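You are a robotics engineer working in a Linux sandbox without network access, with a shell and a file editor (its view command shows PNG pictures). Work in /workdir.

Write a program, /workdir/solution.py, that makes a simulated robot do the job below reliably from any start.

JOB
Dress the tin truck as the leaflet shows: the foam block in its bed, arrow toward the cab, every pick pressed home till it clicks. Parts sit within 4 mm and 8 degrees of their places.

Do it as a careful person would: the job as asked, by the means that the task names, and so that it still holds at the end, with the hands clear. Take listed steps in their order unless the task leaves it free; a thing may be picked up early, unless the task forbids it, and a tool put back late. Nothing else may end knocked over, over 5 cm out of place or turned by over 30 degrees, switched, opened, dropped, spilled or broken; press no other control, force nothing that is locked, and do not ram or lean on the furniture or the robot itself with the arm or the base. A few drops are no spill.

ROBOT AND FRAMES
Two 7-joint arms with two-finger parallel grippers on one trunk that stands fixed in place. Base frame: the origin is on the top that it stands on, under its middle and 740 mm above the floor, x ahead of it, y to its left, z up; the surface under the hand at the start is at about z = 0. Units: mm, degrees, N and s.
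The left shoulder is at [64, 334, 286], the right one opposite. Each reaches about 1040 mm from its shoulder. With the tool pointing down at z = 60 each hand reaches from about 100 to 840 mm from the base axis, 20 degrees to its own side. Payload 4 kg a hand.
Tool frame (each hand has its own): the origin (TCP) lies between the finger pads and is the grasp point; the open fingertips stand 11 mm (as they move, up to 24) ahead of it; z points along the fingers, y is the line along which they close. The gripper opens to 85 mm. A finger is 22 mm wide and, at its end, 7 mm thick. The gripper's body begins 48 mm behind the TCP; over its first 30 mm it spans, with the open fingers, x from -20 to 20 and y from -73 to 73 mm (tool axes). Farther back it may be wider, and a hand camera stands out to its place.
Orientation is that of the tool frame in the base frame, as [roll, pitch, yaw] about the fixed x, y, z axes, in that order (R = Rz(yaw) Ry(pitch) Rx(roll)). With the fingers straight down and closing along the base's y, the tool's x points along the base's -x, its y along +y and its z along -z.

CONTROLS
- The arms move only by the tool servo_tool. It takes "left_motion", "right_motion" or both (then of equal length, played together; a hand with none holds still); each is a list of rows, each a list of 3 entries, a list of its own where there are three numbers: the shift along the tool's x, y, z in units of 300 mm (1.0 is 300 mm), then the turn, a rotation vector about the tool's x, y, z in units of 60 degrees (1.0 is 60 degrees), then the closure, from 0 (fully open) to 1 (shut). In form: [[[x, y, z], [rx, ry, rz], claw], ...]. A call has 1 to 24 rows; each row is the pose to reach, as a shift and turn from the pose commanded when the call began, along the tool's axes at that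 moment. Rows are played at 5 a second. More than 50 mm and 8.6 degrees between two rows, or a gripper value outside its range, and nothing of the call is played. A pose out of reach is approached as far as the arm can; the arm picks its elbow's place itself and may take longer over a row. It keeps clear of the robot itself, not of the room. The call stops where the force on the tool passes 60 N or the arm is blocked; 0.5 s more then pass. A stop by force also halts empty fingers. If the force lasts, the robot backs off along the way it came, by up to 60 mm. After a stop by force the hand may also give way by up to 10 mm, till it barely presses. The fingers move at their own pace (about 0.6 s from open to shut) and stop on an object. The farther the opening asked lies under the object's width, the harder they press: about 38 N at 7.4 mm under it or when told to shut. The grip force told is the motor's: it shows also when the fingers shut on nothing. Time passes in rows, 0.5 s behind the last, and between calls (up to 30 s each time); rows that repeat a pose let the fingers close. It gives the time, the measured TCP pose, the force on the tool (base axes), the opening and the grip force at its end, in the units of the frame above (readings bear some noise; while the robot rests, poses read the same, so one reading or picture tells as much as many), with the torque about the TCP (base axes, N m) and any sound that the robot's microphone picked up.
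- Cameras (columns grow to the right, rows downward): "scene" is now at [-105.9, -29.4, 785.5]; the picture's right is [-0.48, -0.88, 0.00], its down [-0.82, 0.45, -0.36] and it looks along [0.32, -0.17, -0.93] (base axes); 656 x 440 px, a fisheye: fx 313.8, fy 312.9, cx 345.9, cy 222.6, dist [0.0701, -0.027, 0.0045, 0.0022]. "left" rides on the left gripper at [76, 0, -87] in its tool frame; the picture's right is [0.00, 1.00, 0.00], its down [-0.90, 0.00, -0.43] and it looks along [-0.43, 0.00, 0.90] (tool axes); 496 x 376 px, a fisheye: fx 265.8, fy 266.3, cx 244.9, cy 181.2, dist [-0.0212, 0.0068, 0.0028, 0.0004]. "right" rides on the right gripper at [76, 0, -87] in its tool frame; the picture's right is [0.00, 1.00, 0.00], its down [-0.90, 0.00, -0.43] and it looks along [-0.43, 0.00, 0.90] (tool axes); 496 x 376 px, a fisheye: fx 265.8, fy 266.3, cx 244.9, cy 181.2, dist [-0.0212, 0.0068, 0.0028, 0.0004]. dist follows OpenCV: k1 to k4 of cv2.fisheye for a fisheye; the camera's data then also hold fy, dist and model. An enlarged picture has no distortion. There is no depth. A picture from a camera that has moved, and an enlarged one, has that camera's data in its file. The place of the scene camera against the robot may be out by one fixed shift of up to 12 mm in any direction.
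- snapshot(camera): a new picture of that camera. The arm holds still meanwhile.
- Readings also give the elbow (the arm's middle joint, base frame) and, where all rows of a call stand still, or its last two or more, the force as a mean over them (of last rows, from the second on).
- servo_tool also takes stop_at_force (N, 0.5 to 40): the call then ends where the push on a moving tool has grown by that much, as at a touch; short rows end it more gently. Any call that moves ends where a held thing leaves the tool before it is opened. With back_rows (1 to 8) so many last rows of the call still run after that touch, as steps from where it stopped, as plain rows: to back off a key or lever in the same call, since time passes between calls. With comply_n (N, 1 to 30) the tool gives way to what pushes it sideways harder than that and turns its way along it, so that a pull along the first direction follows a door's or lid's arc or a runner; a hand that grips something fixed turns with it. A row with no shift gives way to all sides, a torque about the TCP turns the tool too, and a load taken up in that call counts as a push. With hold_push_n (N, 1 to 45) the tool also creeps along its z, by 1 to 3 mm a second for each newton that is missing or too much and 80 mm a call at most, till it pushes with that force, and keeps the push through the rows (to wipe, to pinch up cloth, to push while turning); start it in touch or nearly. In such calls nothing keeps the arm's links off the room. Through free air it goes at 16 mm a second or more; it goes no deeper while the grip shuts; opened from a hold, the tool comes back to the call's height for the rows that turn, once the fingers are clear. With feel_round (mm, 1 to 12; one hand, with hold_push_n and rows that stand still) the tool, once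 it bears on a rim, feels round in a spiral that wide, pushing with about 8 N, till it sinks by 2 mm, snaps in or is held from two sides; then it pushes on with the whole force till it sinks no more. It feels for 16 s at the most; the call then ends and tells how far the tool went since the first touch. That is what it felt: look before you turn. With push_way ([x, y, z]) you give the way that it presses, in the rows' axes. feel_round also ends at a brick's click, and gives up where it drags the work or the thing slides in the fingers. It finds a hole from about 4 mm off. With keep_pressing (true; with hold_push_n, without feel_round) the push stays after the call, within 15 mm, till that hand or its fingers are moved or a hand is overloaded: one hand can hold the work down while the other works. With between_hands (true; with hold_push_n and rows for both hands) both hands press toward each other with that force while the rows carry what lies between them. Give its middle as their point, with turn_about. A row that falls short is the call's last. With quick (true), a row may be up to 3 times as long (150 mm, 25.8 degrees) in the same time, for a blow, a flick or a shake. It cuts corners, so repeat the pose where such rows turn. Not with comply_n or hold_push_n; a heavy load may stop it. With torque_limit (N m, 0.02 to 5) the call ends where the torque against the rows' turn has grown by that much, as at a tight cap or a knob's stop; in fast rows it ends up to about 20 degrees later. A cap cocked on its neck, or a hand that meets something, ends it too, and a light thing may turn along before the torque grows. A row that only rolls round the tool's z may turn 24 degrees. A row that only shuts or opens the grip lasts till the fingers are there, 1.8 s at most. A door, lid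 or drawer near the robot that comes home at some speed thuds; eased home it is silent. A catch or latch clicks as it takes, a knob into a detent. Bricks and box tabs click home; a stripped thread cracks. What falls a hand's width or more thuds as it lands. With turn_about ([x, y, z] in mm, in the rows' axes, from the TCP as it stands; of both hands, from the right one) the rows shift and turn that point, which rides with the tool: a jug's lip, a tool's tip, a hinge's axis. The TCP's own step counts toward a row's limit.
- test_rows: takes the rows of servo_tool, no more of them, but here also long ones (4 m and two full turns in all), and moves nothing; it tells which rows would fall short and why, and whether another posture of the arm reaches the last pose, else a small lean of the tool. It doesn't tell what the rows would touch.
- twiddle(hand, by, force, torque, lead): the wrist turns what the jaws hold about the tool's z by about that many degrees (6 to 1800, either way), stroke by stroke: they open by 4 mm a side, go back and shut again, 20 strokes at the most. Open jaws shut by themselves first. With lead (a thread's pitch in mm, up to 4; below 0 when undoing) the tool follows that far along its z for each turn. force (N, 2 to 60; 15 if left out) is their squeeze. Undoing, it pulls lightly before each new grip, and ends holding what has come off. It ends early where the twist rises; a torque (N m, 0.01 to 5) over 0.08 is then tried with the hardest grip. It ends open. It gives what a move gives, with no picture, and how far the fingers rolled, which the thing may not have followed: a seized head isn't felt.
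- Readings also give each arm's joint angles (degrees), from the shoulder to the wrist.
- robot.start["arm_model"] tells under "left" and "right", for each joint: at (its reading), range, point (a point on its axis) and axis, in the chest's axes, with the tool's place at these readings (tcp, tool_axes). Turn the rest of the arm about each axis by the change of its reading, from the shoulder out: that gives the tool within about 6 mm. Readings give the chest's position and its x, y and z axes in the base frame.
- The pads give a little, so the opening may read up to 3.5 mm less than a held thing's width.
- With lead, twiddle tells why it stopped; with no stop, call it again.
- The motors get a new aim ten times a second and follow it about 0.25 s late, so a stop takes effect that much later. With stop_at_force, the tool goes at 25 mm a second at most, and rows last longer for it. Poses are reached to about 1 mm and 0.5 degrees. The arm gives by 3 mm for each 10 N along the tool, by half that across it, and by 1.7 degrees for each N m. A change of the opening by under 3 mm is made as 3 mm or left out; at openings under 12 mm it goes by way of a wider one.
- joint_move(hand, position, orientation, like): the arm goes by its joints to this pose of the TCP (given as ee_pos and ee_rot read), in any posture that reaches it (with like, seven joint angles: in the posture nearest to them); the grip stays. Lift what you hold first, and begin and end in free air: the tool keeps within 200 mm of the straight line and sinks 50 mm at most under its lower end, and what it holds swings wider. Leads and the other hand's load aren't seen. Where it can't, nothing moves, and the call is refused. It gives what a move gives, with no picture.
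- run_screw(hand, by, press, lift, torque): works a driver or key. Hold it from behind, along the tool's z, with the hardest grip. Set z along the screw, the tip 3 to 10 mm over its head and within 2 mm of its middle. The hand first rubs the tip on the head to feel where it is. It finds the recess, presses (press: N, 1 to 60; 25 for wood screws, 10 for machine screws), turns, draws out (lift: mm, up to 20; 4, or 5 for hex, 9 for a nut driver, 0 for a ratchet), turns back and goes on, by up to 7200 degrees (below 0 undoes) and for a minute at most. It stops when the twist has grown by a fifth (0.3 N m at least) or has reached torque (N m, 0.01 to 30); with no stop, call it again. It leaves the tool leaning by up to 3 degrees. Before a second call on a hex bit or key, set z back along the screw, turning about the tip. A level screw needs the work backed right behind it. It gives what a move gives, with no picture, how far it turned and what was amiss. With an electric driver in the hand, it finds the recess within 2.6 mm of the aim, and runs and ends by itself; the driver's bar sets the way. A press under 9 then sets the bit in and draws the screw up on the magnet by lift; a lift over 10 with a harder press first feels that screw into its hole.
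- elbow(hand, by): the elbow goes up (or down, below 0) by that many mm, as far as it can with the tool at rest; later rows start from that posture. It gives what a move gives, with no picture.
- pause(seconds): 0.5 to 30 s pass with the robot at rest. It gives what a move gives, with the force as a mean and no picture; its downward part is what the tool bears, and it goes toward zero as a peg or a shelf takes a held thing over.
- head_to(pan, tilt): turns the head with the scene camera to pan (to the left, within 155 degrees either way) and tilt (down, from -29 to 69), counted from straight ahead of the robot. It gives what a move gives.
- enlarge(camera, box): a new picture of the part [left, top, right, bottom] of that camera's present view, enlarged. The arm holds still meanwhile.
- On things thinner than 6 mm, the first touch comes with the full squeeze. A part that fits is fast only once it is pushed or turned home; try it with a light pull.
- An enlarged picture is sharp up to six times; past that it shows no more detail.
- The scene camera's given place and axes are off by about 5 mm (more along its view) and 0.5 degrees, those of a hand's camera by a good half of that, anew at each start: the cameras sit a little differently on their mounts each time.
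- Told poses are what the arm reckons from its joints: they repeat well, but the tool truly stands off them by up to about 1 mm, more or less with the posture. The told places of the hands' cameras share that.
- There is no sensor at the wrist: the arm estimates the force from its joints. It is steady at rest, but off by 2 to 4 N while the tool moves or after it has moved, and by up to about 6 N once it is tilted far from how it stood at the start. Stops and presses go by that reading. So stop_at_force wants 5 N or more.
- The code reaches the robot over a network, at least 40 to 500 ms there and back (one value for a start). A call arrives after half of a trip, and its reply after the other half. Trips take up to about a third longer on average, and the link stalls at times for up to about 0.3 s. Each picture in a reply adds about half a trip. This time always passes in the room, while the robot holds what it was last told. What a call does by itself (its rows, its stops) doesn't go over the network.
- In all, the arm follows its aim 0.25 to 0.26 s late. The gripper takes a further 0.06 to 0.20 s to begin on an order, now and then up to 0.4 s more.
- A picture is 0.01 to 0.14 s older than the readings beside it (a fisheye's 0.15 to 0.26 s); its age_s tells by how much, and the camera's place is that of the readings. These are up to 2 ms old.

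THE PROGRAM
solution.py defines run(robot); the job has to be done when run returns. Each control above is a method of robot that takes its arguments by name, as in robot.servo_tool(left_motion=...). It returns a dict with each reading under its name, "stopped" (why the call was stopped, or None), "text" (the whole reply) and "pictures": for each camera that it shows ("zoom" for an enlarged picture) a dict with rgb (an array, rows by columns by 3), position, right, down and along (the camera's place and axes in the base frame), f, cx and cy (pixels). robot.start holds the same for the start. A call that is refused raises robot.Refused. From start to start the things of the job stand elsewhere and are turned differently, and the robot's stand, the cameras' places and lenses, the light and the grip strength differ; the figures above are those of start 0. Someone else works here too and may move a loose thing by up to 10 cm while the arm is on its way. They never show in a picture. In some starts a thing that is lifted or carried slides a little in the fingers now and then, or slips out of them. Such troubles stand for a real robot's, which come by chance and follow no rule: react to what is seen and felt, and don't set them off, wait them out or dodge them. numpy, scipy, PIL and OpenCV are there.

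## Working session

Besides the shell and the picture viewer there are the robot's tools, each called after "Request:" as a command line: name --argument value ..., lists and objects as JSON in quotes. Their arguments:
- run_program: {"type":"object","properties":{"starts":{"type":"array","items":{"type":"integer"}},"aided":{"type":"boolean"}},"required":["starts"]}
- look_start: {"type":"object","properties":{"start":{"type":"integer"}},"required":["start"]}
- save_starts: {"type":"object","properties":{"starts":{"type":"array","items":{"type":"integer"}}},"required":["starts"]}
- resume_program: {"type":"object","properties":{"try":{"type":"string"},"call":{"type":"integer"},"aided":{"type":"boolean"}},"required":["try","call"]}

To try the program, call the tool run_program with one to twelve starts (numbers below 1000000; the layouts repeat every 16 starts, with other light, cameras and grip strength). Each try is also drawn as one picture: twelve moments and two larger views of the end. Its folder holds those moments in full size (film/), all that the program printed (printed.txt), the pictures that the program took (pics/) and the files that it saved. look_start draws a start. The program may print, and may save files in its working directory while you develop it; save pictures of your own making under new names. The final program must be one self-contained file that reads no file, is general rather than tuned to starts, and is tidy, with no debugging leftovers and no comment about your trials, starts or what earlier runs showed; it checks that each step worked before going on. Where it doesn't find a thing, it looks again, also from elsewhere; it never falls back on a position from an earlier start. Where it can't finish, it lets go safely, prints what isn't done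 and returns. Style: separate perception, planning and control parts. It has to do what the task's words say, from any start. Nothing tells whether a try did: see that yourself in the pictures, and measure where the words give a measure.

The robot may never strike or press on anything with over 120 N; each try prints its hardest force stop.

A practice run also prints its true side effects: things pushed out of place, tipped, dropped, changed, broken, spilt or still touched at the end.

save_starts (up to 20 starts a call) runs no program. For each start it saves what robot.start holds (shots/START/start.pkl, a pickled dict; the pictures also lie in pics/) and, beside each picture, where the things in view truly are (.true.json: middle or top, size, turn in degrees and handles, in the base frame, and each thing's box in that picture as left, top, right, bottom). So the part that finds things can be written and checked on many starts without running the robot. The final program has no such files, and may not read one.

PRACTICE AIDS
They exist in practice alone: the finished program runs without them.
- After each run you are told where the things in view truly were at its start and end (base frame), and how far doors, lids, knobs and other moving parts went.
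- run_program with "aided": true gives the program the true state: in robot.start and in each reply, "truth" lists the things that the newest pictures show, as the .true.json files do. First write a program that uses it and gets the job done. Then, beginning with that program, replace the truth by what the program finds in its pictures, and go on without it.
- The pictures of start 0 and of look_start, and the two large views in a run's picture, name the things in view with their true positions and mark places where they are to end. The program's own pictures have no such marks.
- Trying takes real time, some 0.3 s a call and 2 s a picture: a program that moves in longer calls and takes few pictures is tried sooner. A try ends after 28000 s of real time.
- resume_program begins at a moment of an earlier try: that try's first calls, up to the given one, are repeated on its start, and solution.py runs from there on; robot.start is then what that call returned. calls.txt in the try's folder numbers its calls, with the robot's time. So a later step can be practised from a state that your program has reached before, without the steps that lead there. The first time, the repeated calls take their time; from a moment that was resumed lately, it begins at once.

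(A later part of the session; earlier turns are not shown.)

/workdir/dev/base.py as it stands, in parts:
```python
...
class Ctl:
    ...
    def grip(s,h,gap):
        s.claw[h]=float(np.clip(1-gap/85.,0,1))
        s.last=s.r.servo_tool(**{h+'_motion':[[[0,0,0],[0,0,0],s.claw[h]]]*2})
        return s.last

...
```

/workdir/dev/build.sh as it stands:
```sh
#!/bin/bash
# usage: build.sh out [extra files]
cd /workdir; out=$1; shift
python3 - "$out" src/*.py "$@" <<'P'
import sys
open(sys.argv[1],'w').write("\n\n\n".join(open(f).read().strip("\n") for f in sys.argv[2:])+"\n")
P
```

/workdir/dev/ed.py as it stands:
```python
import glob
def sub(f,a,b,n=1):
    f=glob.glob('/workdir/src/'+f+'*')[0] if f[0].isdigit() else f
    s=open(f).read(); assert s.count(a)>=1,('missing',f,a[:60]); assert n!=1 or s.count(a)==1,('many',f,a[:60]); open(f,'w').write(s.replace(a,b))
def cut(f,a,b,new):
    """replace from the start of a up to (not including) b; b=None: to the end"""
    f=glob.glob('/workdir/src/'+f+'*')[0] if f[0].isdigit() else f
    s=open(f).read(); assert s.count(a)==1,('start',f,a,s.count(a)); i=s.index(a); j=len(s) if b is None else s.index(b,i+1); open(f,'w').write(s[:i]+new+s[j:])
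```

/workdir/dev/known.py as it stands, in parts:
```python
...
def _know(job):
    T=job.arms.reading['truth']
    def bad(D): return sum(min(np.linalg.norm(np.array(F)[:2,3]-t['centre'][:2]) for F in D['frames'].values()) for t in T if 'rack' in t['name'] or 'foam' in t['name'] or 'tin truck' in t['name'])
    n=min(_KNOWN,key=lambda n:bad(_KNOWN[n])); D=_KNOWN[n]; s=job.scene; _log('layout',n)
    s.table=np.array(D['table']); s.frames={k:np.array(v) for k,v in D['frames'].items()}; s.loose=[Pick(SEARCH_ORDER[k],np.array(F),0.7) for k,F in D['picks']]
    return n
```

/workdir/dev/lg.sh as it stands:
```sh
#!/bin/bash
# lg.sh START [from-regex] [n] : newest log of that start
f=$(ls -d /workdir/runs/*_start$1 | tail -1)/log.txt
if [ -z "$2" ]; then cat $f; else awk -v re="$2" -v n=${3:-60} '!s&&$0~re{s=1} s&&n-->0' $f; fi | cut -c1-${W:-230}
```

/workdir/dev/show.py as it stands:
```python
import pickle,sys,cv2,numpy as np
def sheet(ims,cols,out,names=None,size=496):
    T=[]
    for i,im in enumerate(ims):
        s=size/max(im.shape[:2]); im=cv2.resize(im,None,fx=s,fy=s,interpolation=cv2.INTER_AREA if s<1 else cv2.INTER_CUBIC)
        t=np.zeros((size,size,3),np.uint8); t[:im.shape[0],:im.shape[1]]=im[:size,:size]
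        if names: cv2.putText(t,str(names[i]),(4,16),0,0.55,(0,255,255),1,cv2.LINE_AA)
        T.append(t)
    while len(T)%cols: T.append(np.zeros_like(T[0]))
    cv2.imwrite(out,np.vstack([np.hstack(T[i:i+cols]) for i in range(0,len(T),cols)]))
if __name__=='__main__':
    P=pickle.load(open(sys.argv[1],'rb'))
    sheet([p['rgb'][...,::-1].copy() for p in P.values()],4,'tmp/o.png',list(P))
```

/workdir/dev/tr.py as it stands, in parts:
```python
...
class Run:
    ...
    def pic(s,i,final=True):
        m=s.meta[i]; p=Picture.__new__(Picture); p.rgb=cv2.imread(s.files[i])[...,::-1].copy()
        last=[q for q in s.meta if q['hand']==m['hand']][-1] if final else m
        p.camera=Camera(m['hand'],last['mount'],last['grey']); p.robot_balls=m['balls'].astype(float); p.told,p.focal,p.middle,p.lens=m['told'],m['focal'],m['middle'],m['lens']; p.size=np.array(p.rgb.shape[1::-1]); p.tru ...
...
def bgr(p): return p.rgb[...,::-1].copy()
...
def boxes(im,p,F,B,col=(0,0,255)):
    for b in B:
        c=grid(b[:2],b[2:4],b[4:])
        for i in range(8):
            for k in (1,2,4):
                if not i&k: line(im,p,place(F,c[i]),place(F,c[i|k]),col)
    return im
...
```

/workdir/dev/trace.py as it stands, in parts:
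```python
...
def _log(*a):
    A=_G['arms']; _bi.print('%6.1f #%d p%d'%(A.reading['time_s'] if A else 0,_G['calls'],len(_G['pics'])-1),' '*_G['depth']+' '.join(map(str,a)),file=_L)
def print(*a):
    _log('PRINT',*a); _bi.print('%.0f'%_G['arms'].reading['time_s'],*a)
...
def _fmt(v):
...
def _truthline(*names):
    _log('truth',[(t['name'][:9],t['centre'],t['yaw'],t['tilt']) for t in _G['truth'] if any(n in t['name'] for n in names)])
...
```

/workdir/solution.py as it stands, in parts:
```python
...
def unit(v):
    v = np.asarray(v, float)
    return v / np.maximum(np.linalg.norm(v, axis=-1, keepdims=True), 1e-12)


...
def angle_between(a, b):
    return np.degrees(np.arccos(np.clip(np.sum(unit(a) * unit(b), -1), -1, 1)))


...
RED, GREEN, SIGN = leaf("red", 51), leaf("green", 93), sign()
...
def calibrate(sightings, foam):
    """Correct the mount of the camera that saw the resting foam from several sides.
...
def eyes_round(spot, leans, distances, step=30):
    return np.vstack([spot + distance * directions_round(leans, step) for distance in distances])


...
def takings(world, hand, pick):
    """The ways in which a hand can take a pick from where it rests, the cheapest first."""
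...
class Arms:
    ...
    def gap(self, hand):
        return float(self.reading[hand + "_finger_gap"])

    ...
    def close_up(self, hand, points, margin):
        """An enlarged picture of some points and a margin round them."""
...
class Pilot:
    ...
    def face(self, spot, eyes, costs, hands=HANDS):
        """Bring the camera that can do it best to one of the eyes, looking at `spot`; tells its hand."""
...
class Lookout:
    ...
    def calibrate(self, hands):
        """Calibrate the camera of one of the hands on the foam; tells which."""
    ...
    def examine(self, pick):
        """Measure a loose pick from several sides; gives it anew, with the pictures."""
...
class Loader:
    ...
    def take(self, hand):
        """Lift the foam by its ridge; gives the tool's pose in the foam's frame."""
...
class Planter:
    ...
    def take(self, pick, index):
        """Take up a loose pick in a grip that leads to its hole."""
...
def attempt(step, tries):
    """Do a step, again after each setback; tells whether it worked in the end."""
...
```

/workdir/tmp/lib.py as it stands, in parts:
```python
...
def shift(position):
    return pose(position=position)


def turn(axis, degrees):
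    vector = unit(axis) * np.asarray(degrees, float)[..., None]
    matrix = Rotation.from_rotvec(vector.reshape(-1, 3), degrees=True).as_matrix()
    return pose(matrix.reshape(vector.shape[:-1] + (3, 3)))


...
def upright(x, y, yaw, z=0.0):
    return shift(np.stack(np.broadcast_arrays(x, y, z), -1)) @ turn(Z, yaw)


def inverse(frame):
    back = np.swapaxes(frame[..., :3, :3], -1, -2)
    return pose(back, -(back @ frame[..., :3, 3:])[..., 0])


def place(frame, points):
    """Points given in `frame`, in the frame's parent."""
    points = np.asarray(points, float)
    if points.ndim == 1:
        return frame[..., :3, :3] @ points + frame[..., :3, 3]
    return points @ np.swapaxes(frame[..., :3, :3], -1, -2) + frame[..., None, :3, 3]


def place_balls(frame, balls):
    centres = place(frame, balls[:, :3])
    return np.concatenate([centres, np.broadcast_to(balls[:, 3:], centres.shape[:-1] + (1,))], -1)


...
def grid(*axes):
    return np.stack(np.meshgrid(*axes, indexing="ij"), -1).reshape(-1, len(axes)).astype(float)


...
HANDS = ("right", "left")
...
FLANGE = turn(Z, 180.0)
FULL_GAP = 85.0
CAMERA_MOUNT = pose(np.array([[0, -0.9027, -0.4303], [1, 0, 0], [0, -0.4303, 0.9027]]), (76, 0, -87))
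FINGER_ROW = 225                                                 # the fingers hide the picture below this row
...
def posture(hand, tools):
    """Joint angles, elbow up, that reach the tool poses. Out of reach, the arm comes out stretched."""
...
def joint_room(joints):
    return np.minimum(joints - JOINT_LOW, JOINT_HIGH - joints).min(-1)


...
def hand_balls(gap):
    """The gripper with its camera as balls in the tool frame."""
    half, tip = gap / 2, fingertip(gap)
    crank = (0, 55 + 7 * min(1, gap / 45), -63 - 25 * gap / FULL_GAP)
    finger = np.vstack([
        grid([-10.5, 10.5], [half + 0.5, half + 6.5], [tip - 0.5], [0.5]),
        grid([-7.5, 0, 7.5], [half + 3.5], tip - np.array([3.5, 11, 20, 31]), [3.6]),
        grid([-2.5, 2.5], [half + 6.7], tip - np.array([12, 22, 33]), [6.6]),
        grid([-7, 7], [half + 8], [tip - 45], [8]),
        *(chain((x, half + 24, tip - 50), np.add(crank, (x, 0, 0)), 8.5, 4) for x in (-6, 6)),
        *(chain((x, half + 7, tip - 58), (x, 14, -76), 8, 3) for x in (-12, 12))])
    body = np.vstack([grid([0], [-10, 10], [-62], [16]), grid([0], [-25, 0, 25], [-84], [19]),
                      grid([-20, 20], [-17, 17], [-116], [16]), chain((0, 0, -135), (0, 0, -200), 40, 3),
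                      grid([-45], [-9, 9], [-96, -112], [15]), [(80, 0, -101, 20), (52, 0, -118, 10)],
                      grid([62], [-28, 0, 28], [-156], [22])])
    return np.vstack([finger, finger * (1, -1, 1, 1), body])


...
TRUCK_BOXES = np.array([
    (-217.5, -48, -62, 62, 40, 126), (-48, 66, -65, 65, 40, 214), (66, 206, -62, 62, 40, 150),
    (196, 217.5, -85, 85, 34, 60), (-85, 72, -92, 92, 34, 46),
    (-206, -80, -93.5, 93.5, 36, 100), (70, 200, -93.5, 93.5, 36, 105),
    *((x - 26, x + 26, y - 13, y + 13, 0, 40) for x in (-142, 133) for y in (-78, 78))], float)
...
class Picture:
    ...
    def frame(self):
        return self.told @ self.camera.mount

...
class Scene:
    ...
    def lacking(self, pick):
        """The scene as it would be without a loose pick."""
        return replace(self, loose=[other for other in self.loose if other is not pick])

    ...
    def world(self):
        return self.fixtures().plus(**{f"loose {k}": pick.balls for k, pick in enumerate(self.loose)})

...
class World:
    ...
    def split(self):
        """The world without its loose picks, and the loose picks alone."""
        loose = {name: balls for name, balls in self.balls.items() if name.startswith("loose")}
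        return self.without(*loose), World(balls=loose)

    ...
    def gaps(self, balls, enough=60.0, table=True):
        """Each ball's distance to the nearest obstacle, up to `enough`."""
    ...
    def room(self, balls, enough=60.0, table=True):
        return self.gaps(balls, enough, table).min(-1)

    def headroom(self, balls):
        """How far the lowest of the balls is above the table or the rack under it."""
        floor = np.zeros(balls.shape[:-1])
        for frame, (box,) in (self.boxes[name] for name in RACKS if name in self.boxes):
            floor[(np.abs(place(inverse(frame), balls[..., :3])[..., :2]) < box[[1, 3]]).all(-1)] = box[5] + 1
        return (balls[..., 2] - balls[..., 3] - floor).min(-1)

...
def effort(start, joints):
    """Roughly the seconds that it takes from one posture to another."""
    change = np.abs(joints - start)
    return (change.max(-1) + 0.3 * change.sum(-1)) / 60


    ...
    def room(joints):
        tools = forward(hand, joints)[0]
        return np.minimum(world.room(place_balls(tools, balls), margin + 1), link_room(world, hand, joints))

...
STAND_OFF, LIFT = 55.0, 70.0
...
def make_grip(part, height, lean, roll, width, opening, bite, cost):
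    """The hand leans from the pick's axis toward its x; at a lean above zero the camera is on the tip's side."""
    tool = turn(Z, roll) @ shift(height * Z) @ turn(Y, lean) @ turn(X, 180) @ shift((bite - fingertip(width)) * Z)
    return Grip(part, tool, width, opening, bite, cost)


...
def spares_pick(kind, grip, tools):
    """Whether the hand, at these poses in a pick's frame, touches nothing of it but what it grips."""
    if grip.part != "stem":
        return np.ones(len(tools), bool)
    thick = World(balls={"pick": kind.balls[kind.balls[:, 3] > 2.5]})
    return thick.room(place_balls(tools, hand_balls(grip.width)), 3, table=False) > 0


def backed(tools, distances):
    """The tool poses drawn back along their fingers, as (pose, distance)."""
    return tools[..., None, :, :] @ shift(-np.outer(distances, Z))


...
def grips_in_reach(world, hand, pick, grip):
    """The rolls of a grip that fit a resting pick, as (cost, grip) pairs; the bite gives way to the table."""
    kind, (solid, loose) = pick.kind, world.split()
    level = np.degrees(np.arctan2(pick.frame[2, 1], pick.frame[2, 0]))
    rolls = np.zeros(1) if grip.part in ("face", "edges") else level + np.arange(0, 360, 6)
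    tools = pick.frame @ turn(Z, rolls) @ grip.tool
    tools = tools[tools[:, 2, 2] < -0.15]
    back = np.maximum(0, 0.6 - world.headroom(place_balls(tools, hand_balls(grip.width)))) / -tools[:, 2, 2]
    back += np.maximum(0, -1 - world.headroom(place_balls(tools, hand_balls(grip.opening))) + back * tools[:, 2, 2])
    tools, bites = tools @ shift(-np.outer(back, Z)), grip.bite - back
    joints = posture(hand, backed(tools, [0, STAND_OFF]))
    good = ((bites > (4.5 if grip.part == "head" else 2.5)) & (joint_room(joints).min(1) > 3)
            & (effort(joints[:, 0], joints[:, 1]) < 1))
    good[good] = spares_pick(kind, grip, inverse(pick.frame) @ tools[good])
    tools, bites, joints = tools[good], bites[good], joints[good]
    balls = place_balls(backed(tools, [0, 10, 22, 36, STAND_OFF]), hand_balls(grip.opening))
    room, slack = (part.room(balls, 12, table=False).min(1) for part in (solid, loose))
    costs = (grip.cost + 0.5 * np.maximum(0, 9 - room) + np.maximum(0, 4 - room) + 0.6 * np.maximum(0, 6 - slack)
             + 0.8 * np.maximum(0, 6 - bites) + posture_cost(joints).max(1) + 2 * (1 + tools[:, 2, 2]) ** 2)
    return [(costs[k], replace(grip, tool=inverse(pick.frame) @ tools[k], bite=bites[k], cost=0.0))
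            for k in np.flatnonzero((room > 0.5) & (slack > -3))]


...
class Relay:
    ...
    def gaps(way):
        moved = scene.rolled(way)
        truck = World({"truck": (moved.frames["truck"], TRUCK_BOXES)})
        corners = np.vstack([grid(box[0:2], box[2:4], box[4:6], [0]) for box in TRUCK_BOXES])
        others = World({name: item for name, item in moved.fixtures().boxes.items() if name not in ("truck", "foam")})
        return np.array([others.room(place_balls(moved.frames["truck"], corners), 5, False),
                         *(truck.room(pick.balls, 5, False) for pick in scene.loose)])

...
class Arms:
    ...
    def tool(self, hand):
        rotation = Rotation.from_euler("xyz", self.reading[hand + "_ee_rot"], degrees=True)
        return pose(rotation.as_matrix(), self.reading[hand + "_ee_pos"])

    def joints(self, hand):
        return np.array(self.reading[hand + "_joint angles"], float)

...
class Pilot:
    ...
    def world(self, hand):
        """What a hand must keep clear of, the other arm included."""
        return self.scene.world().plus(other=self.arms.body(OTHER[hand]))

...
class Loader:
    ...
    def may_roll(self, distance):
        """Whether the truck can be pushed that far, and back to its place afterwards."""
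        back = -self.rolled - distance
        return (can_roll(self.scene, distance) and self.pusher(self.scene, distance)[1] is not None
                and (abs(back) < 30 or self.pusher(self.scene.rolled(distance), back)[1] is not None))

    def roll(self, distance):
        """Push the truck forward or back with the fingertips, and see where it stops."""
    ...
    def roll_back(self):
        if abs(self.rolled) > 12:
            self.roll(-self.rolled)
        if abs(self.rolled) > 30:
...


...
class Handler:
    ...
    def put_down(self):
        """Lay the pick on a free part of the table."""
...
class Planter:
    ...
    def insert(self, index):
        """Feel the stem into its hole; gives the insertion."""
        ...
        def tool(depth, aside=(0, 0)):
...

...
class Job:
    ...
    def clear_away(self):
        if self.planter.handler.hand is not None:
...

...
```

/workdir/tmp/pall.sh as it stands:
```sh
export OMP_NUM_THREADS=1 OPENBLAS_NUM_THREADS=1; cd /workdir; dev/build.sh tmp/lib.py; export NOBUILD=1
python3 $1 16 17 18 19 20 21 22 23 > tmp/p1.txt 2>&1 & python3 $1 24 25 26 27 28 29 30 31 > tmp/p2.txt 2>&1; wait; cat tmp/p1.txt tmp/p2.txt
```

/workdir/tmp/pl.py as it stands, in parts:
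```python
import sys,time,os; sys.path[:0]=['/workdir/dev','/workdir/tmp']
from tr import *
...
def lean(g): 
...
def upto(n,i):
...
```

```bash
cd /workdir && cat > tmp/e.py <<'E'
import sys; sys.path.insert(0,'/workdir/dev')
from ed import *
sub('54','''    good = ((bites > (4.5 if grip.part == "head" else 2.5)) & (joint_room(joints).min(1) > 3)
            & (effort(joints[:, 0], joints[:, 1]) < 1))
''','''    corner = bites * abs(grip.tool[2, 0]) + FINGER_HALF_WIDTH * abs(grip.tool[2, 2])    # past the pick's axis
    good = ((corner > 2.5 if grip.part in ("stem", "edges") else bites > 4.5) & (joint_room(joints).min(1) > 3)
            & (effort(joints[:, 0], joints[:, 1]) < 1))
''')
sub('20','FULL_GAP = 85.0\n','FULL_GAP, FINGER_HALF_WIDTH = 85.0, 10.5\n')
sub('20','grid([-10.5, 10.5], [half','grid([-FINGER_HALF_WIDTH, FINGER_HALF_WIDTH], [half')
E
python3 tmp/e.py; bash tmp/pall.sh tmp/pl.py
```

```text
16 8red:L s-70>f15 c5/12 n16 drag | 9gre:R s110>f15 c5/11 n26 27
17 7red:R s110>f30 c6/13 n23 | 9gre:R s90>f15 c8/15 n24 25
18 7red:R s90>f30 c13/20 n4 | 10gre:R s-90>f30 c7/13 n13 29
19 3pur:L s-110>h28 c1/13 n41 | 10gre:R s90>f0 c5/12 n24 drag 29
20 10gre:R s-70>f30 c8/15 n17 drag 25
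21 4yel:R h115>h28 c8/16 n11 22
22 10gre:L s-110>f15 c5/11 n22 23
23 5cre:R h-65>s90>h28 c3/15 n2 18
24 7red:R s-70>f30 c8/15 n4 30
25 9gre:FAIL(0 opts, last 10/12) 33
26 3pur:R s-90>h18 c3/14 n30 29
27 6pin:R h38 c8/8 n1 27
28 0ora:R h-115>s90>h38 c1/15 n28 26
29 0ora:R s90>h28 c4/13 n4 22
30 7red:L s-90>f15 c10/17 n8 | 8red:FAIL(0 opts, last 10/12) 20
31 10gre:R s-70>f30 c6/14 n23 16
```

```bash
cd /workdir && cat > tmp/dbg.py <<'E'
from pl import *
for n,i in [(25,9)]:
    s,p=upto(n,i); w=s.lacking(p).world(); solid,loose=w.split(); kind=p.kind; T=s.frames['truck']
    for grip in [make_grip("edges", h, l, 90, kind.span, kind.span + 8, 8, 5.0) for h in (123,135) for l in (40,55,70)]+[make_grip("stem", h, l, 0, 5, 14, 10, 5.0) for h in (81,88) for l in (-35,-45,-55,-70,35,45,55,70)]:
        level = np.degrees(np.arctan2(p.frame[2, 1], p.frame[2, 0]))
        rolls = np.array([0,180.]) if grip.part in ("face", "edges") else level + np.arange(0, 360, 6)
        tools = p.frame @ turn(Z, rolls) @ grip.tool
        tools = tools[tools[:, 2, 2] < -0.15]
        if not len(tools): continue
        back = np.maximum(0, 0.6 - w.headroom(place_balls(tools, hand_balls(grip.width)))) / -tools[:, 2, 2]
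        tools=tools @ shift(-np.outer(back, Z)); b=(grip.bite-back)* abs(grip.tool[2, 0]) + FINGER_HALF_WIDTH * abs(grip.tool[2, 2])
        balls = place_balls(backed(tools, [0, 10, 22, 36, STAND_OFF]), hand_balls(grip.opening))
        g=solid.gaps(balls,12,table=False); room=g.min((1,2)); jr=[joint_room(posture(h,backed(tools,[0,STAND_OFF]))).min(1) for h in HANDS]
        k=np.argmax(room-99*(b<2.5)); a,c=np.unravel_index(g[k].argmin(),g[k].shape)
        print(grip.part,round(place(grip.tool,grip.middle)[2]),lean(grip),'corner %.1f room %.1f jr %.0f %.0f'%(b[k],room[k],jr[0][k],jr[1][k]),tools[k,:3,2].round(1),place(inverse(T),balls[k,a,c,:3]).round(),spares_pick(kind,grip,(inverse(p.frame)@tools[k])[None]))
E
export OMP_NUM_THREADS=1 OPENBLAS_NUM_THREADS=1; cd tmp; python3 dbg.py; ls /workdir/runs | grep -E "start(9|25|41)$"
```

```text
edges 123 40 corner 4.0 room -34.4 jr -27 -14 [ 0.4  0.6 -0.6] [-221.  231.  155.] [ True]
edges 123 55 corner 4.1 room -29.0 jr -35 1 [ 0.3  0.5 -0.8] [-204.  219.  231.] [ True]
edges 123 70 corner 4.2 room -10.0 jr -35 27 [ 0.2  0.3 -0.9] [-128.   91.   98.] [ True]
edges 135 40 corner 3.8 room -34.4 jr -24 -14 [ 0.4  0.6 -0.6] [-225.  234.  149.] [ True]
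edges 135 55 corner 3.9 room -32.5 jr -35 -14 [ 0.3  0.5 -0.8] [-214.  226.  231.] [ True]
edges 135 70 corner 4.0 room -4.0 jr -35 27 [ 0.2  0.3 -0.9] [-138.   98.   98.] [ True]
stem 81 -35 corner -144.9 room 12.0 jr -20 -19 [ 0.9  0.4 -0.2] [-120.  352.   45.] [ True]
stem 81 -45 corner 2.9 room -21.8 jr -25 -14 [ 0.3  0.7 -0.7] [-129.   80.   64.] [ True]
stem 81 -55 corner 4.9 room -23.9 jr -35 17 [ 0.3  0.5 -0.8] [-173.  232.  160.] [ True]
stem 81 -70 corner 3.1 room -9.4 jr -29 46 [ 0.4  0.2 -0.9] [-88.  91.  99.] [ True]
stem 81 35 corner 2.8 room -11.8 jr -19 -16 [ 0.4  0.7 -0.5] [-139.   90.   54.] [False]
stem 81 45 corner 3.9 room -16.8 jr -35 -14 [ 0.4  0.6 -0.7] [-124.   85.   70.] [ True]
stem 81 55 corner 4.9 room -19.6 jr -35 17 [ 0.3  0.5 -0.8] [-107.   82.   84.] [ True]
stem 81 70 corner 3.1 room -9.4 jr -29 12 [ 0.4  0.2 -0.9] [-88.  91.  99.] [ True]
stem 88 -35 corner -145.3 room 12.0 jr -20 -19 [ 0.9  0.4 -0.2] [-126.  357.   45.] [ True]
stem 88 -45 corner 2.8 room -17.8 jr -25 -14 [ 0.3  0.7 -0.7] [-135.   84.   64.] [False]
stem 88 -55 corner 3.8 room -21.9 jr -35 5 [ 0.3  0.5 -0.8] [-118.   80.   79.] [False]
stem 88 -70 corner 3.0 room -6.5 jr -33 47 [ 0.4  0.2 -0.9] [-94.  96.  99.] [ True]
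stem 88 35 corner 2.7 room -7.7 jr -18 -17 [ 0.4  0.7 -0.5] [-145.   94.   54.] [False]
stem 88 45 corner 3.7 room -12.7 jr -35 -14 [ 0.4  0.6 -0.7] [-130.   89.   70.] [False]
stem 88 55 corner 4.7 room -15.6 jr -35 16 [ 0.3  0.5 -0.8] [-113.   86.   84.] [ True]
stem 88 70 corner 3.0 room -6.5 jr -33 12 [ 0.4  0.2 -0.9] [-94.  96.  99.] [ True]
012_start25
```

```bash
cd /workdir && cat dev/tr.py | cut -c1-260; ls runs | tr '\n' ' ' | cut -c1-1500
```

```text
import sys,pickle,glob,json,os,numpy as np,cv2,subprocess
sys.path[:0]=['/workdir/tmp','/workdir/dev']
if not os.environ.get('NOBUILD'): subprocess.run(['/workdir/dev/build.sh','/workdir/tmp/lib.py'])
from lib import *
import lib
from show import sheet
np.set_printoptions(precision=1,suppress=True,linewidth=200)
class Run:
    def __init__(s,n,run=None):
        s.dir=sorted(glob.glob(f'/workdir/runs/{run or "*"}_start{n}'))[-1]; D=pickle.load(open(s.dir+'/t.pkl','rb')); s.meta,s.states,s.moves=D['pics'],D['states'],D.get('moves')
        s.files=sorted(f for f in glob.glob(s.dir+'/pics/*.png') if not os.path.basename(f).startswith('000'))[-len(s.meta):] if not os.path.exists(s.dir+'/x') else None
        s.files=sorted((f for f in glob.glob(s.dir+'/pics/*.png') if not os.path.basename(f).startswith('000')),key=lambda f:int(os.path.basename(f).split('_')[0]))
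    def pic(s,i,final=True):
        m=s.meta[i]; p=Picture.__new__(Picture); p.rgb=cv2.imread(s.files[i])[...,::-1].copy()
        last=[q for q in s.meta if q['hand']==m['hand']][-1] if final else m
        p.camera=Camera(m['hand'],last['mount'],last['grey']); p.robot_balls=m['balls'].astype(float); p.told,p.focal,p.middle,p.lens=m['told'],m['focal'],m['middle'],m['lens']; p.size=np.array(p.rgb.shape[1::-1]); p.truth=m['truth']; p.tools=m['tools']; retur
    def state(s,call=None,pic=None,at=None):
        c=[S for S in s.states if (call is None or S['call']<=call) and (pic is None or S['pic']<=pic) and (at is None or S['at']==at)]; return c[-1]
def scene_of(S):
    s=Scene(); s.table,s.frames,s.loaded=S['table'],dict(S['frames']),S['loaded']; s.loose=[Pick(SEARCH_ORDER[k],*r) for k,*r in S['loose']]; s.home={i:LEAFLET[i][0] for i in S['home']}; return s
COL=dict(grey=(90,90,90),tin=(230,230,230),cream=(150,230,255),wood=(40,70,120),orange=(0,140,255),yellow=(0,255,255),red=(0,0,255),pink=(200,150,255),purple=(180,0,180),stem=(0,130,0),foam=(200,255,0))
def paint(p): return (sum(p.map(c)[...,None]*np.array(v) for c,v in COL.items())*(1-p.map('black'))[...,None]).astype('u1')
def bgr(p): return p.rgb[...,::-1].copy()
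def dots(im,p,pts,col=(0,255,255),r=1.3):
    for u in p.project(np.reshape(pts,(-1,3))):
        if np.abs(u).max()<3000: cv2.circle(im,tuple((u*16).round().astype(int).tolist()),int(r*16),col,-1,cv2.LINE_AA,4)
    return im
def outline(im,p,kind,frame,W=None,col=(255,255,0)):
    pts=kind.outline.contour(frame,p.eye)[0]; v=in_view(kind,frame,p,W or World()); dots(im,p,pts[v],col); dots(im,p,pts[~v],(255,0,255),1); return im
def line(im,p,a,b,col=(0,0,255)):
    u=p.project(np.linspace(a,b,12))
    if np.abs(u).max()<5000: cv2.polylines(im,[(u*16).round().astype(np.int32)],False,col,1,cv2.LINE_AA,4)
def boxes(im,p,F,B,col=(0,0,255)):
    for b in B:
        c=grid(b[:2],b[2:4],b[4:])
        for i in range(8):
            for k in (1,2,4):
                if not i&k: line(im,p,place(F,c[i]),place(F,c[i|k]),col)
    return im
def truth(p,name): return [t for t in p.truth if name in t['name']]
def held_of(S,p):
    h,k,g=S['held']; g=Grip(**g); return h,SEARCH_ORDER[k],g,p.tools[h]@inverse(g.tool)
def remeasure(R,i):
    """refit the in-hand measurement whose two pictures end at index i"""
    S=[S for S in R.states if S['at']=='measure' and S['pic']==i-1][-1]; P=[R.pic(i-1),R.pic(i)]; h,kind,g,F=held_of(S,P[0]); sc=scene_of(S)
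    handle=P[0].tools[h]@shift((fingertip(g.width)-g.bite)*Z)
    return P,kind,F,handle,sc
002_start1 003_start2 004_start2 005_start2 006_start6 007_start6 008_start6 009_start6 010_start6 011_start0 011_start1 011_start2 011_start3 011_start4 011_start5 012_start22 012_start25 012_start26 012_start30 013_start16 013_start17 013_start18 013_start19 013_start20 013_start21 013_start23 013_start24 013_start27 013_start28 013_start29 013_start31 014_start32 014_start46 015_start32 015_start35 015_start36 015_start38 016_start32 016_start35 016_start36 017_start36 018_start36 019_start32 019_start38 
```

```bash
cd /workdir && cat > dev/x4.py <<'E'
def _script(job):
    _know(job); A,S,Pi,Lo,Ld,H=job.arms,job.scene,job.pilot,job.lookout,job.loader,job.planter.handler
    job.carrier='right'; Lo.calibrate('right'); attempt(job.load_foam,3); _truthline('foam','tin truck')
    T=S.frames['truck']
    for x,side in ((-130,-1),(130,-1),(60,1)):
        with contextlib.suppress(Setback):
            spot=place(T,(x,90*side,60)); eyes=eyes_round(spot,(55,65,75),(300,380),10); want=spot+300*unit(T[:3,:3]@(0,side,0.35))
            h=Pi.face(spot,eyes,0.3*angle_between(eyes-spot,want-spot)); A.close_up(h,spot,120); _log('side',x,side)
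    for d in (50,):
        with contextlib.suppress(Setback):
            print('may',Ld.may_roll(d)); Ld.roll(d); _truthline('foam','tin truck'); print('rolled',Ld.rolled); Ld.roll_back(); _truthline('foam','tin truck'); print('rolled',Ld.rolled)
    for kind in (RED,GREEN):
      try:
        p=max([p for p in S.loose if p.kind is kind],key=lambda p:S.lacking(p).world().room(np.array([[*p.head,0]]),200,False))
        p,pics=Lo.examine(p); o=[o for o in takings(S.lacking(p).world(),p) if o.grip.part=='edges']
        if not o: print('no edge'); continue
        _log(_fmt(o[0])); H.take(p,o[0],pics); print('gap',A.gap(H.hand)); H.put_down(); Lo.examine(S.loose[-1])
      except Setback as e: print(e)
    job.clear_away()
E
dev/build.sh solution.py dev/trace.py dev/known.py dev/x4.py; python3 -c "import solution"
```

```text
(no output)
```

Request:
run_program --starts '[25,30]' --aided true

```text
start 25: the program ran to its end; ended at 230 s after 90 calls; force stops 0; side effects: none; picture: runs/020_start25/film.png
truly, at the start (base frame, mm): bare tin truck middle [345.0, -143.0, 124.0], turned 90.0 degrees; floral foam block middle [536.0, -540.0, 56.0], turned 160.0 degrees; orange blossom pick middle [585.0, -76.0, 23.0], turned 169.0 degrees; orange blossom pick middle [578.0, 129.0, 23.0], turned -118.0 degrees; purple blossom pick middle [244.0, -589.0, 23.0], turned -96.0 degrees; purple blossom pick middle [435.0, 203.0, 23.0], turned 116.0 degrees; yellow blossom pick middle [530.0, -398.0, 23.0], turned 107.0 degrees; short red leaf pick middle [476.0, -746.0, 6.0], turned -97.0 degrees; short red leaf pick middle [585.0, 27.0, 6.0], turned -159.0 degrees; tall green leaf pick middle [252.0, -163.0, 6.0], turned -35.0 degrees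; tall green leaf pick middle [366.0, -373.0, 89.0], turned 16.0 degrees; pink pumpkin pick middle [295.0, -690.0, 27.0], turned 137.0 degrees; cream pumpkin pick middle [597.0, -167.0, 26.0], turned -51.0 degrees; black sign pick middle [313.0, -504.0, 69.0], turned 92.0 degrees; bare truck front wheels middle [345.0, -10.0, 40.0], turned to 0.0 degrees (shut 0.0, open 360.0); bare truck rear wheels middle [345.0, -285.0, 40.0], turned to 0.0 degrees (shut 0.0, open 360.0)
truly, at the end (base frame, mm): bare tin truck middle [345.0, -143.0, 124.0], turned 90.0 degrees; floral foam block middle [536.0, -542.0, 56.0], turned 161.0 degrees; orange blossom pick middle [585.0, -76.0, 23.0], turned 169.0 degrees; orange blossom pick middle [578.0, 129.0, 23.0], turned -118.0 degrees; purple blossom pick middle [244.0, -589.0, 23.0], turned -96.0 degrees; purple blossom pick middle [435.0, 203.0, 23.0], turned 116.0 degrees; yellow blossom pick middle [530.0, -398.0, 23.0], turned 107.0 degrees; short red leaf pick middle [476.0, -746.0, 6.0], turned -97.0 degrees; short red leaf pick middle [585.0, 27.0, 6.0], turned -159.0 degrees; tall green leaf pick middle [252.0, -163.0, 6.0], turned -35.0 degrees; tall green leaf pick middle [366.0, -373.0, 89.0], turned 16.0 degrees; pink pumpkin pick middle [295.0, -690.0, 27.0], turned 137.0 degrees; cream pumpkin pick middle [597.0, -167.0, 26.0], turned -51.0 degrees; black sign pick middle [313.0, -504.0, 69.0], turned 92.0 degrees; truck leaflet middle [74.0, -643.0, 133.0], turned 92.0 degrees; square pick rack middle [350.0, -503.0, 17.0], turned 92.0 degrees
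truly, parts that move: bare truck front wheels turns from 0 (shut) to 360 (open) degrees: 0 at the start, 0 to 0 on the way, 0 at the end; bare truck rear wheels turns from 0 (shut) to 360 (open) degrees: 0 at the start, 0 to 0 on the way, 0 at the end
67 setback: no room for the right arm at its goal
103 setback: no room for the right arm at its goal
136 setback: no room for the right arm at its goal
155 may False
171 no edge
219 no edge
home 0 t 230 cpu 20 mem 186 pics 25

start 30: the program ran to its end; ended at 135 s after 68 calls; force stops 0; side effects: none; picture: runs/020_start30/film.png
truly, at the start (base frame, mm): bare tin truck middle [345.0, -143.0, 124.0], turned 90.0 degrees; floral foam block middle [518.0, -527.0, 56.0], turned -139.0 degrees; orange blossom pick middle [553.0, -363.0, 23.0], turned -8.0 degrees; orange blossom pick middle [515.0, 184.0, 23.0], turned 140.0 degrees; purple blossom pick middle [261.0, -701.0, 23.0], turned -95.0 degrees; purple blossom pick middle [593.0, -161.0, 23.0], turned 4.0 degrees; yellow blossom pick middle [587.0, -7.0, 23.0], turned -78.0 degrees; short red leaf pick middle [461.0, -82.0, 6.0], turned -176.0 degrees; tall green leaf pick middle [297.0, -475.0, 99.0], turned 14.0 degrees; tall green leaf pick middle [217.0, -639.0, 6.0], turned -11.0 degrees; pink pumpkin pick middle [360.0, -696.0, 27.0], turned 3.0 degrees; cream pumpkin pick middle [589.0, -275.0, 26.0], turned 112.0 degrees; black sign pick middle [297.0, -550.0, 69.0], turned 90.0 degrees; bare truck rear wheels middle [345.0, -285.0, 40.0], turned to -0.0 degrees (shut 0.0, open 360.0); bare truck front wheels middle [345.0, -10.0, 40.0], turned to -0.0 degrees (shut 0.0, open 360.0); long pick rack middle [510.0,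 -100.0, 17.0], turned 90.0 degrees
truly, at the end (base frame, mm): bare tin truck middle [345.0, -108.0, 124.0], turned 90.0 degrees; floral foam block middle [345.0, -239.0, 102.0], turned 90.0 degrees; orange blossom pick middle [553.0, -363.0, 23.0], turned -8.0 degrees; orange blossom pick middle [515.0, 184.0, 23.0], turned 140.0 degrees; purple blossom pick middle [261.0, -701.0, 23.0], turned -95.0 degrees; purple blossom pick middle [593.0, -161.0, 23.0], turned 4.0 degrees; yellow blossom pick middle [587.0, -7.0, 23.0], turned -78.0 degrees; short red leaf pick middle [315.0, -332.0, 6.0], turned 107.0 degrees; short red leaf pick middle [461.0, -82.0, 6.0], turned -176.0 degrees; tall green leaf pick middle [297.0, -475.0, 99.0], turned 14.0 degrees; tall green leaf pick middle [217.0, -639.0, 6.0], turned -11.0 degrees; pink pumpkin pick middle [360.0, -696.0, 27.0], turned 3.0 degrees; cream pumpkin pick middle [589.0, -275.0, 26.0], turned 111.0 degrees; black sign pick middle [297.0, -550.0, 69.0], turned 90.0 degrees; square pick rack middle [335.0, -550.0, 17.0], turned 90.0 degrees; truck leaflet middle [46.0, -657.0, 133.0], turned 92.0 degrees
truly, parts that move: bare truck rear wheels turns from 0 (shut) to 360 (open) degrees: -0 at the start, -0.2 to 49.3 on the way, 49.3 at the end; bare truck front wheels turns from 0 (shut) to 360 (open) degrees: -0 at the start, -0.2 to 49.3 on the way, 49.3 at the end
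85 may True
olution.py", line 1008, in candidates
    for frame in frames_through(kind, anchor, height, showing)]
                 ~~~~~~~~~~~~~~^^^^^^^^^^^^^^^^^^^^^^^^^^^^^^^
  File "solution.py", line 941, in frames_through
    scores = rough_scores(kind, frames, pictures) + 0.03 * frames[:, 2, 2] * (not kind.flat)
             ~~~~~~~~~~~~^^^^^^^^^^^^^^^^^^^^^^^^
  File "solution.py", line 934, in rough_scores
    return pick_score(kind, [(picture, frames, True) for picture in pictures], 2.8)
  File "solution.py", line 848, in pick_score
    return (total / count) @ np.where(stem, kind.stem_share / stem.sum(), (1 - kind.stem_share) / (~stem).sum())
           ~~~~~~~~~~~~~~~~^~~~~~~~~~~~~~~~~~~~~~~~~~~~~~~~~~~~~~~~~~~~~~~~~~~~~~~~~~~~~~~~~~~~~~~~~~~~~~~~~~~~~
ValueError: matmul: Input operand 0 does not have enough dimensions (has 0, gufunc core with signature (n?,k),(k,m?)->(n?,m?) requires 1)

home 0 t 135 cpu 12 mem 213 pics 24
```

```bash
cd /workdir && W=200 dev/lg.sh 25 load_foam 45; echo; W=200 dev/lg.sh 30 "side -130" 42
```

```text
  26.0 #9 p3 load_foam
  26.0 #9 p3  look_at_bed right
  38.1 #13 p5   = fit_truck ([[ 346.1 -143.4    0. ] z[  0   0 100] x[  0 100   0]],0.11) 
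  38.1 #13 p5  look_at_foam (right)
  42.0 #15 p6  = look_at_foam () 
  42.0 #15 p6  take right
  44.3 #16 p6     . r [ 508.4 -591.2  233.3] F [-2.1 -0.9  1.2] gap 62.1 0.0  
  50.1 #18 p7   = foam_in_view [[ 538.  -542.4   -1.2] z[  0   1 100] x[-94  34   0]] 
  54.0 #20 p7     . r [ 537.3 -541.7  111. ] F [-1.6 -1.4  0.8] gap 62.1 0.0  
  56.2 #21 p7     . r [ 537.6 -542.3  112.5] F [-2.4 -0.8  2.7] gap 24.8 13.7  
  57.9 #22 p7  = take [[  0.4   0.2 112.2] z[   0    0 -100] x[-100    0    0]] 
  57.9 #22 p7  lower right [[  0.4   0.2 112.2] z[   0    0 -100] x[-100    0    0]]
  57.9 #22 p7   park left
  60.2 #23 p7  !! lower no room for the right arm at its goal
  64.3 #25 p7    . r [ 536.  -542.3  112.3] F [-1.4 -0.8  2.1] gap 24.8 12.5 stopped in row 2 (right hand): FORCE 
  65.8 #26 p7    . r [ 535.9 -542.3  112.2] F [-1.2 -0.9  1.4] gap 62.3 0.1  
  67.2 #27 p7 !! load_foam no room for the right arm at its goal
  67.2 #27 p7 PRINT setback: no room for the right arm at its goal
  67.2 #27 p7 load_foam
  67.2 #27 p7  look_at_bed right
  77.0 #31 p9   = fit_truck ([[ 345.7 -142.9    0. ] z[  0   0 100] x[  0 100   0]],0.11) 
  77.0 #31 p9  look_at_foam (right)
  80.7 #33 p10  = look_at_foam () 
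  80.7 #33 p10  take right
  87.9 #35 p11   = foam_in_view [[ 536.7 -543.    -1.3] z[  0   1 100] x[-94  34   0]] 
  91.9 #37 p11     . r [ 536.3 -542.9  110.8] F [-2.  -2.  -0.7] gap 62.3 0.1  
  94.2 #38 p11     . r [ 536.5 -542.7  113.1] F [-0.8 -1.8  1.5] gap 24.4 15.2  
  95.9 #39 p11  = take [[ -0.1   0.6 112.1] z[   0    0 -100] x[-100    0    0]] 
  95.9 #39 p11  lower right [[ -0.1   0.6 112.1] z[   0    0 -100] x[-100    0    0]]
  95.9 #39 p11   park left
  95.9 #39 p11  !! lower no room for the right arm at its goal
 100.1 #41 p11    . r [ 537.  -543.9  112.7] F [-1.4 -0.9  1.3] gap 24.8 13.1 stopped in row 2 (right hand): FORCE 
 101.6 #42 p11    . r [ 536.5 -543.5  112.7] F [-2.  -1.4  0.9] gap 62.3 0.1  
 102.9 #43 p11 !! load_foam no room for the right arm at its goal
 102.9 #43 p11 PRINT setback: no room for the right arm at its goal
 102.9 #43 p11 load_foam
 102.9 #43 p11  look_at_bed right
 111.4 #47 p13   = fit_truck ([[ 347.1 -143.4    0. ] z[  0   0 100] x[  1 100   0]],0.10) 
 111.4 #47 p13  look_at_foam (right)
 115.1 #49 p14  = look_at_foam () 
 115.1 #49 p14  take right
 121.0 #51 p15   = foam_in_view [[ 536.4 -543.9   -1.4] z[  0   1 100] x[-94  33   0]] 
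 125.0 #53 p15     . r [ 536.4 -543.3  110.6] F [-0.8 -1.2 -0.1] gap 62.3 0.1  
 127.4 #54 p15     . r [ 536.2 -543.3  111.2] F [-1.5 -0.3  2.5] gap 24.8 13.7  
 129.1 #55 p15  = take [[ -0.3   0.1 112. ] z[   0    0 -100] x[-100   -1    0]] 

  72.6 #35 p10 side -130 -1
  74.7 #37 p11 side 130 -1
  84.8 #40 p12 side 60 1
  84.8 #40 p12 PRINT may True
  84.8 #40 p12 roll 50
  86.7 #41 p12    . r [123.1 -93.  220.1] F [0.8 1.  0.7] gap 0.0 23.3  
 103.7 #45 p12    . r [ 351.7 -378.3  120.3] F [-1.  -1.1 -0.3] gap 0.0 23.6  
 106.9 #46 p12    . r [ 351.7 -342.9  120.5] F [-0.4 -1.1  0. ] gap 0.0 23.3  
 107.6 #47 p12  look_at_foam
 121.7 #56 p16   joint_move right [ -9.  -0.  -7.  89. -11.  94. 106.] [ -2.  -0.  -0.  89. -11.  94. 106.] None None
 126.7 #63 p21  !! look_at_foam the foam's holes are not in sight
 126.7 #63 p21 !! roll the foam's holes are not in sight
 126.7 #63 p21 examine <red leaf [ 315. -332.    6.] ax[96 29 -3] s0.70 sp9.0 err[-0.   0.   0.3] dt0(t92) dyaw0>
 135.0 #68 p23   Traceback (most recent call last):
  File "solution.py", line 2817, in run
    try: _script(job)
         ~~~~~~~^^^^^
  File "solution.py", line 2847, in _script
    p,pics=Lo.examine(p); o=[o for o in takings(S.lacking(p).world(),p) if o.grip.part=='edges']
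           ~~~~~~~~~~^^^
  File "solution.py", line 2791, in g
    _ST.append(dict(_state(_G['job']),at=name)); _save(); return f(*a,**k)
                                                                 ~^^^^^^^^
  File "solution.py", line 2751, in g
    try: r=f(*a,**k)
           ~^^^^^^^^
  File "solution.py", line 2101, in examine
    fits += self.scene.lacking(pick).find([kind], pictures, FINE)
            ~~~~~~~~~~~~~~~~~~~~~~~~~~~~~^^^^^^^^^^^^^^^^^^^^^^^^
  File "solution.py", line 2751, in g
    try: r=f(*a,**k)
           ~^^^^^^^^
  File "solution.py", line 1117, in find
    return find_picks(kinds, pictures, self.fixtures(), self.seats(), self.plausible, drift, self.loose)
  File "solution.py", line 1026, in find_picks
    found += candidates(kind, wanted.count(kind), pictures, screens, seats, plausible, drift, [*known, *clear])
             ~~~~~~~~~~^^^^^^^^^^^^^^^^^^^^^^^^^^^^^^^^^^^^^^^^^^^^^^^^^^^^^^^^^^^^^^^^^^^^^^^^^^^^^^^^^^^^^^^^
  File "solution.py", line 1008, in candidates
    for frame in frames_through(kind, anchor, height, showing)]
                 ~~~~~~~~~~~~~~^^^^^^^^^^^^^^^^^^^^^^^^^^^^^^^
  File "solution.py", line 941, in frames_through
    scores = rough_scores(kind, frames, pictures) + 0.03 * frames[:, 2, 2] * (not kind.flat)
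```

```bash
cd /workdir && cat > tmp/v.py <<'E'
from tr import *
R=Run(30); ims=[]
T=upright(345,-143,90)
for i in (10,11,12):
    p=R.pic(i); im=cv2.resize(bgr(p),None,fx=1,fy=1); boxes(im,p,T,TRUCK_BOXES[3:7]); ims.append(im); print(im.shape)
R=Run(25); 
sheet(ims,3,'/workdir/tmp/a.png',size=620)
E
export OMP_NUM_THREADS=1 PYTHONPATH=/workdir/dev; python3 tmp/v.py; sed -n 1,20p dev/show.py | grep -n "def sheet" -A8
```

```text
2:def sheet(ims,cols,out,names=None,size=496):
3-    T=[]
4-    for i,im in enumerate(ims):
5-        s=size/max(im.shape[:2]); im=cv2.resize(im,None,fx=s,fy=s,interpolation=cv2.INTER_AREA if s<1 else cv2.INTER_CUBIC)
6-        t=np.zeros((size,size,3),np.uint8); t[:im.shape[0],:im.shape[1]]=im[:size,:size]
7-        if names: cv2.putText(t,str(names[i]),(4,16),0,0.55,(0,255,255),1,cv2.LINE_AA)
8-        T.append(t)
9-    while len(T)%cols: T.append(np.zeros_like(T[0]))
10-    cv2.imwrite(out,np.vstack([np.hstack(T[i:i+cols]) for i in range(0,len(T),cols)]))Traceback (most recent call last):
  File "/workdir/tmp/v.py", line 1, in <module>
    from tr import *
  File "/workdir/dev/tr.py", line 1, in <module>
    import sys,pickle,glob,json,os,numpy as np,cv2,subprocess
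ModuleNotFoundError: No module named 'cv2'
```

View /workdir/tmp/a.png

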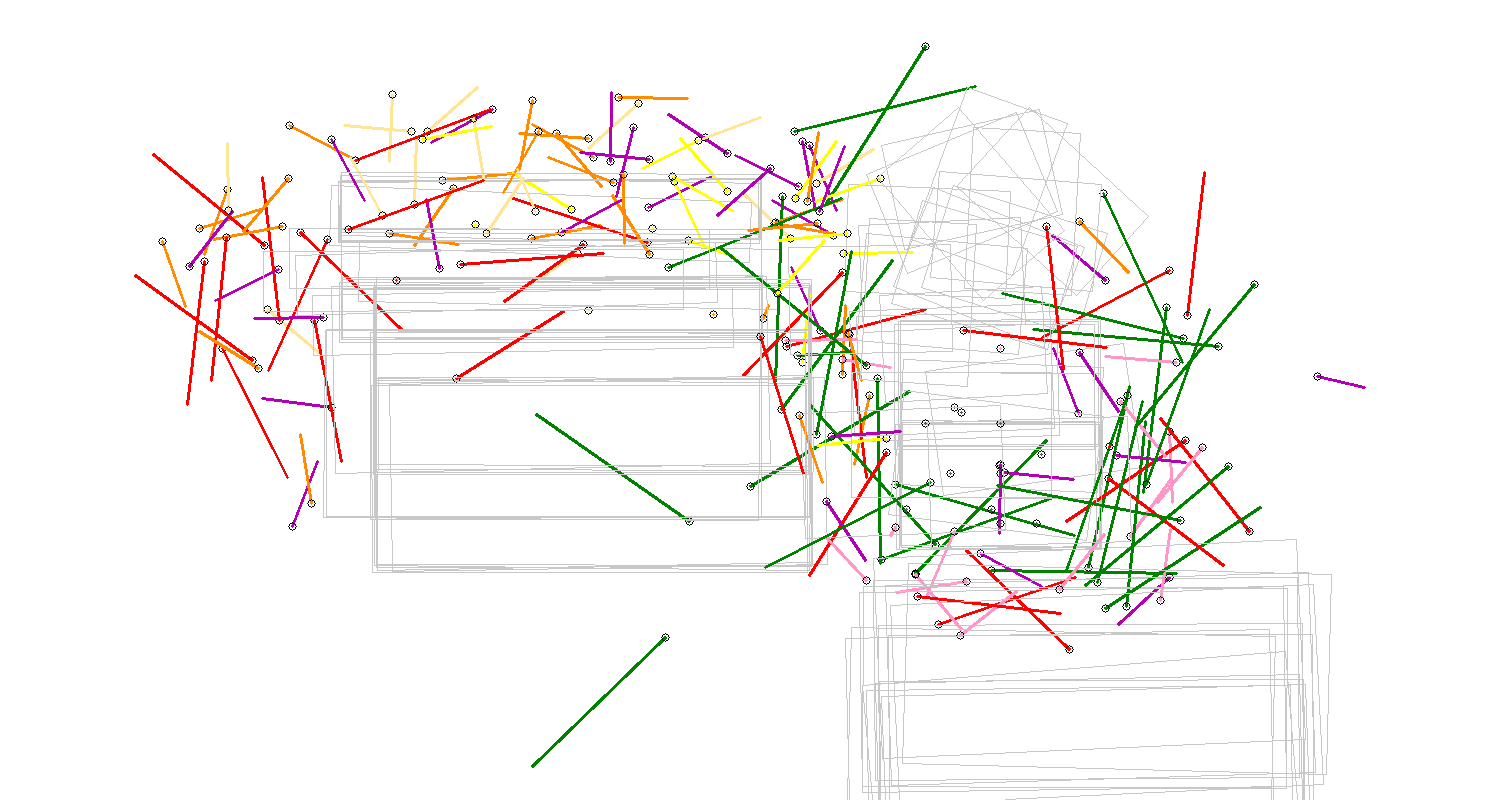

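```bash
cd /workdir && export OMP_NUM_THREADS=1; sed -i '1s/.*/import sys; sys.path.insert(0,"\/workdir\/dev")\nfrom tr import */' tmp/v.py; python3 tmp/v.py
```

```text
(496, 496, 3)
(496, 496, 3)
(496, 496, 3)
```

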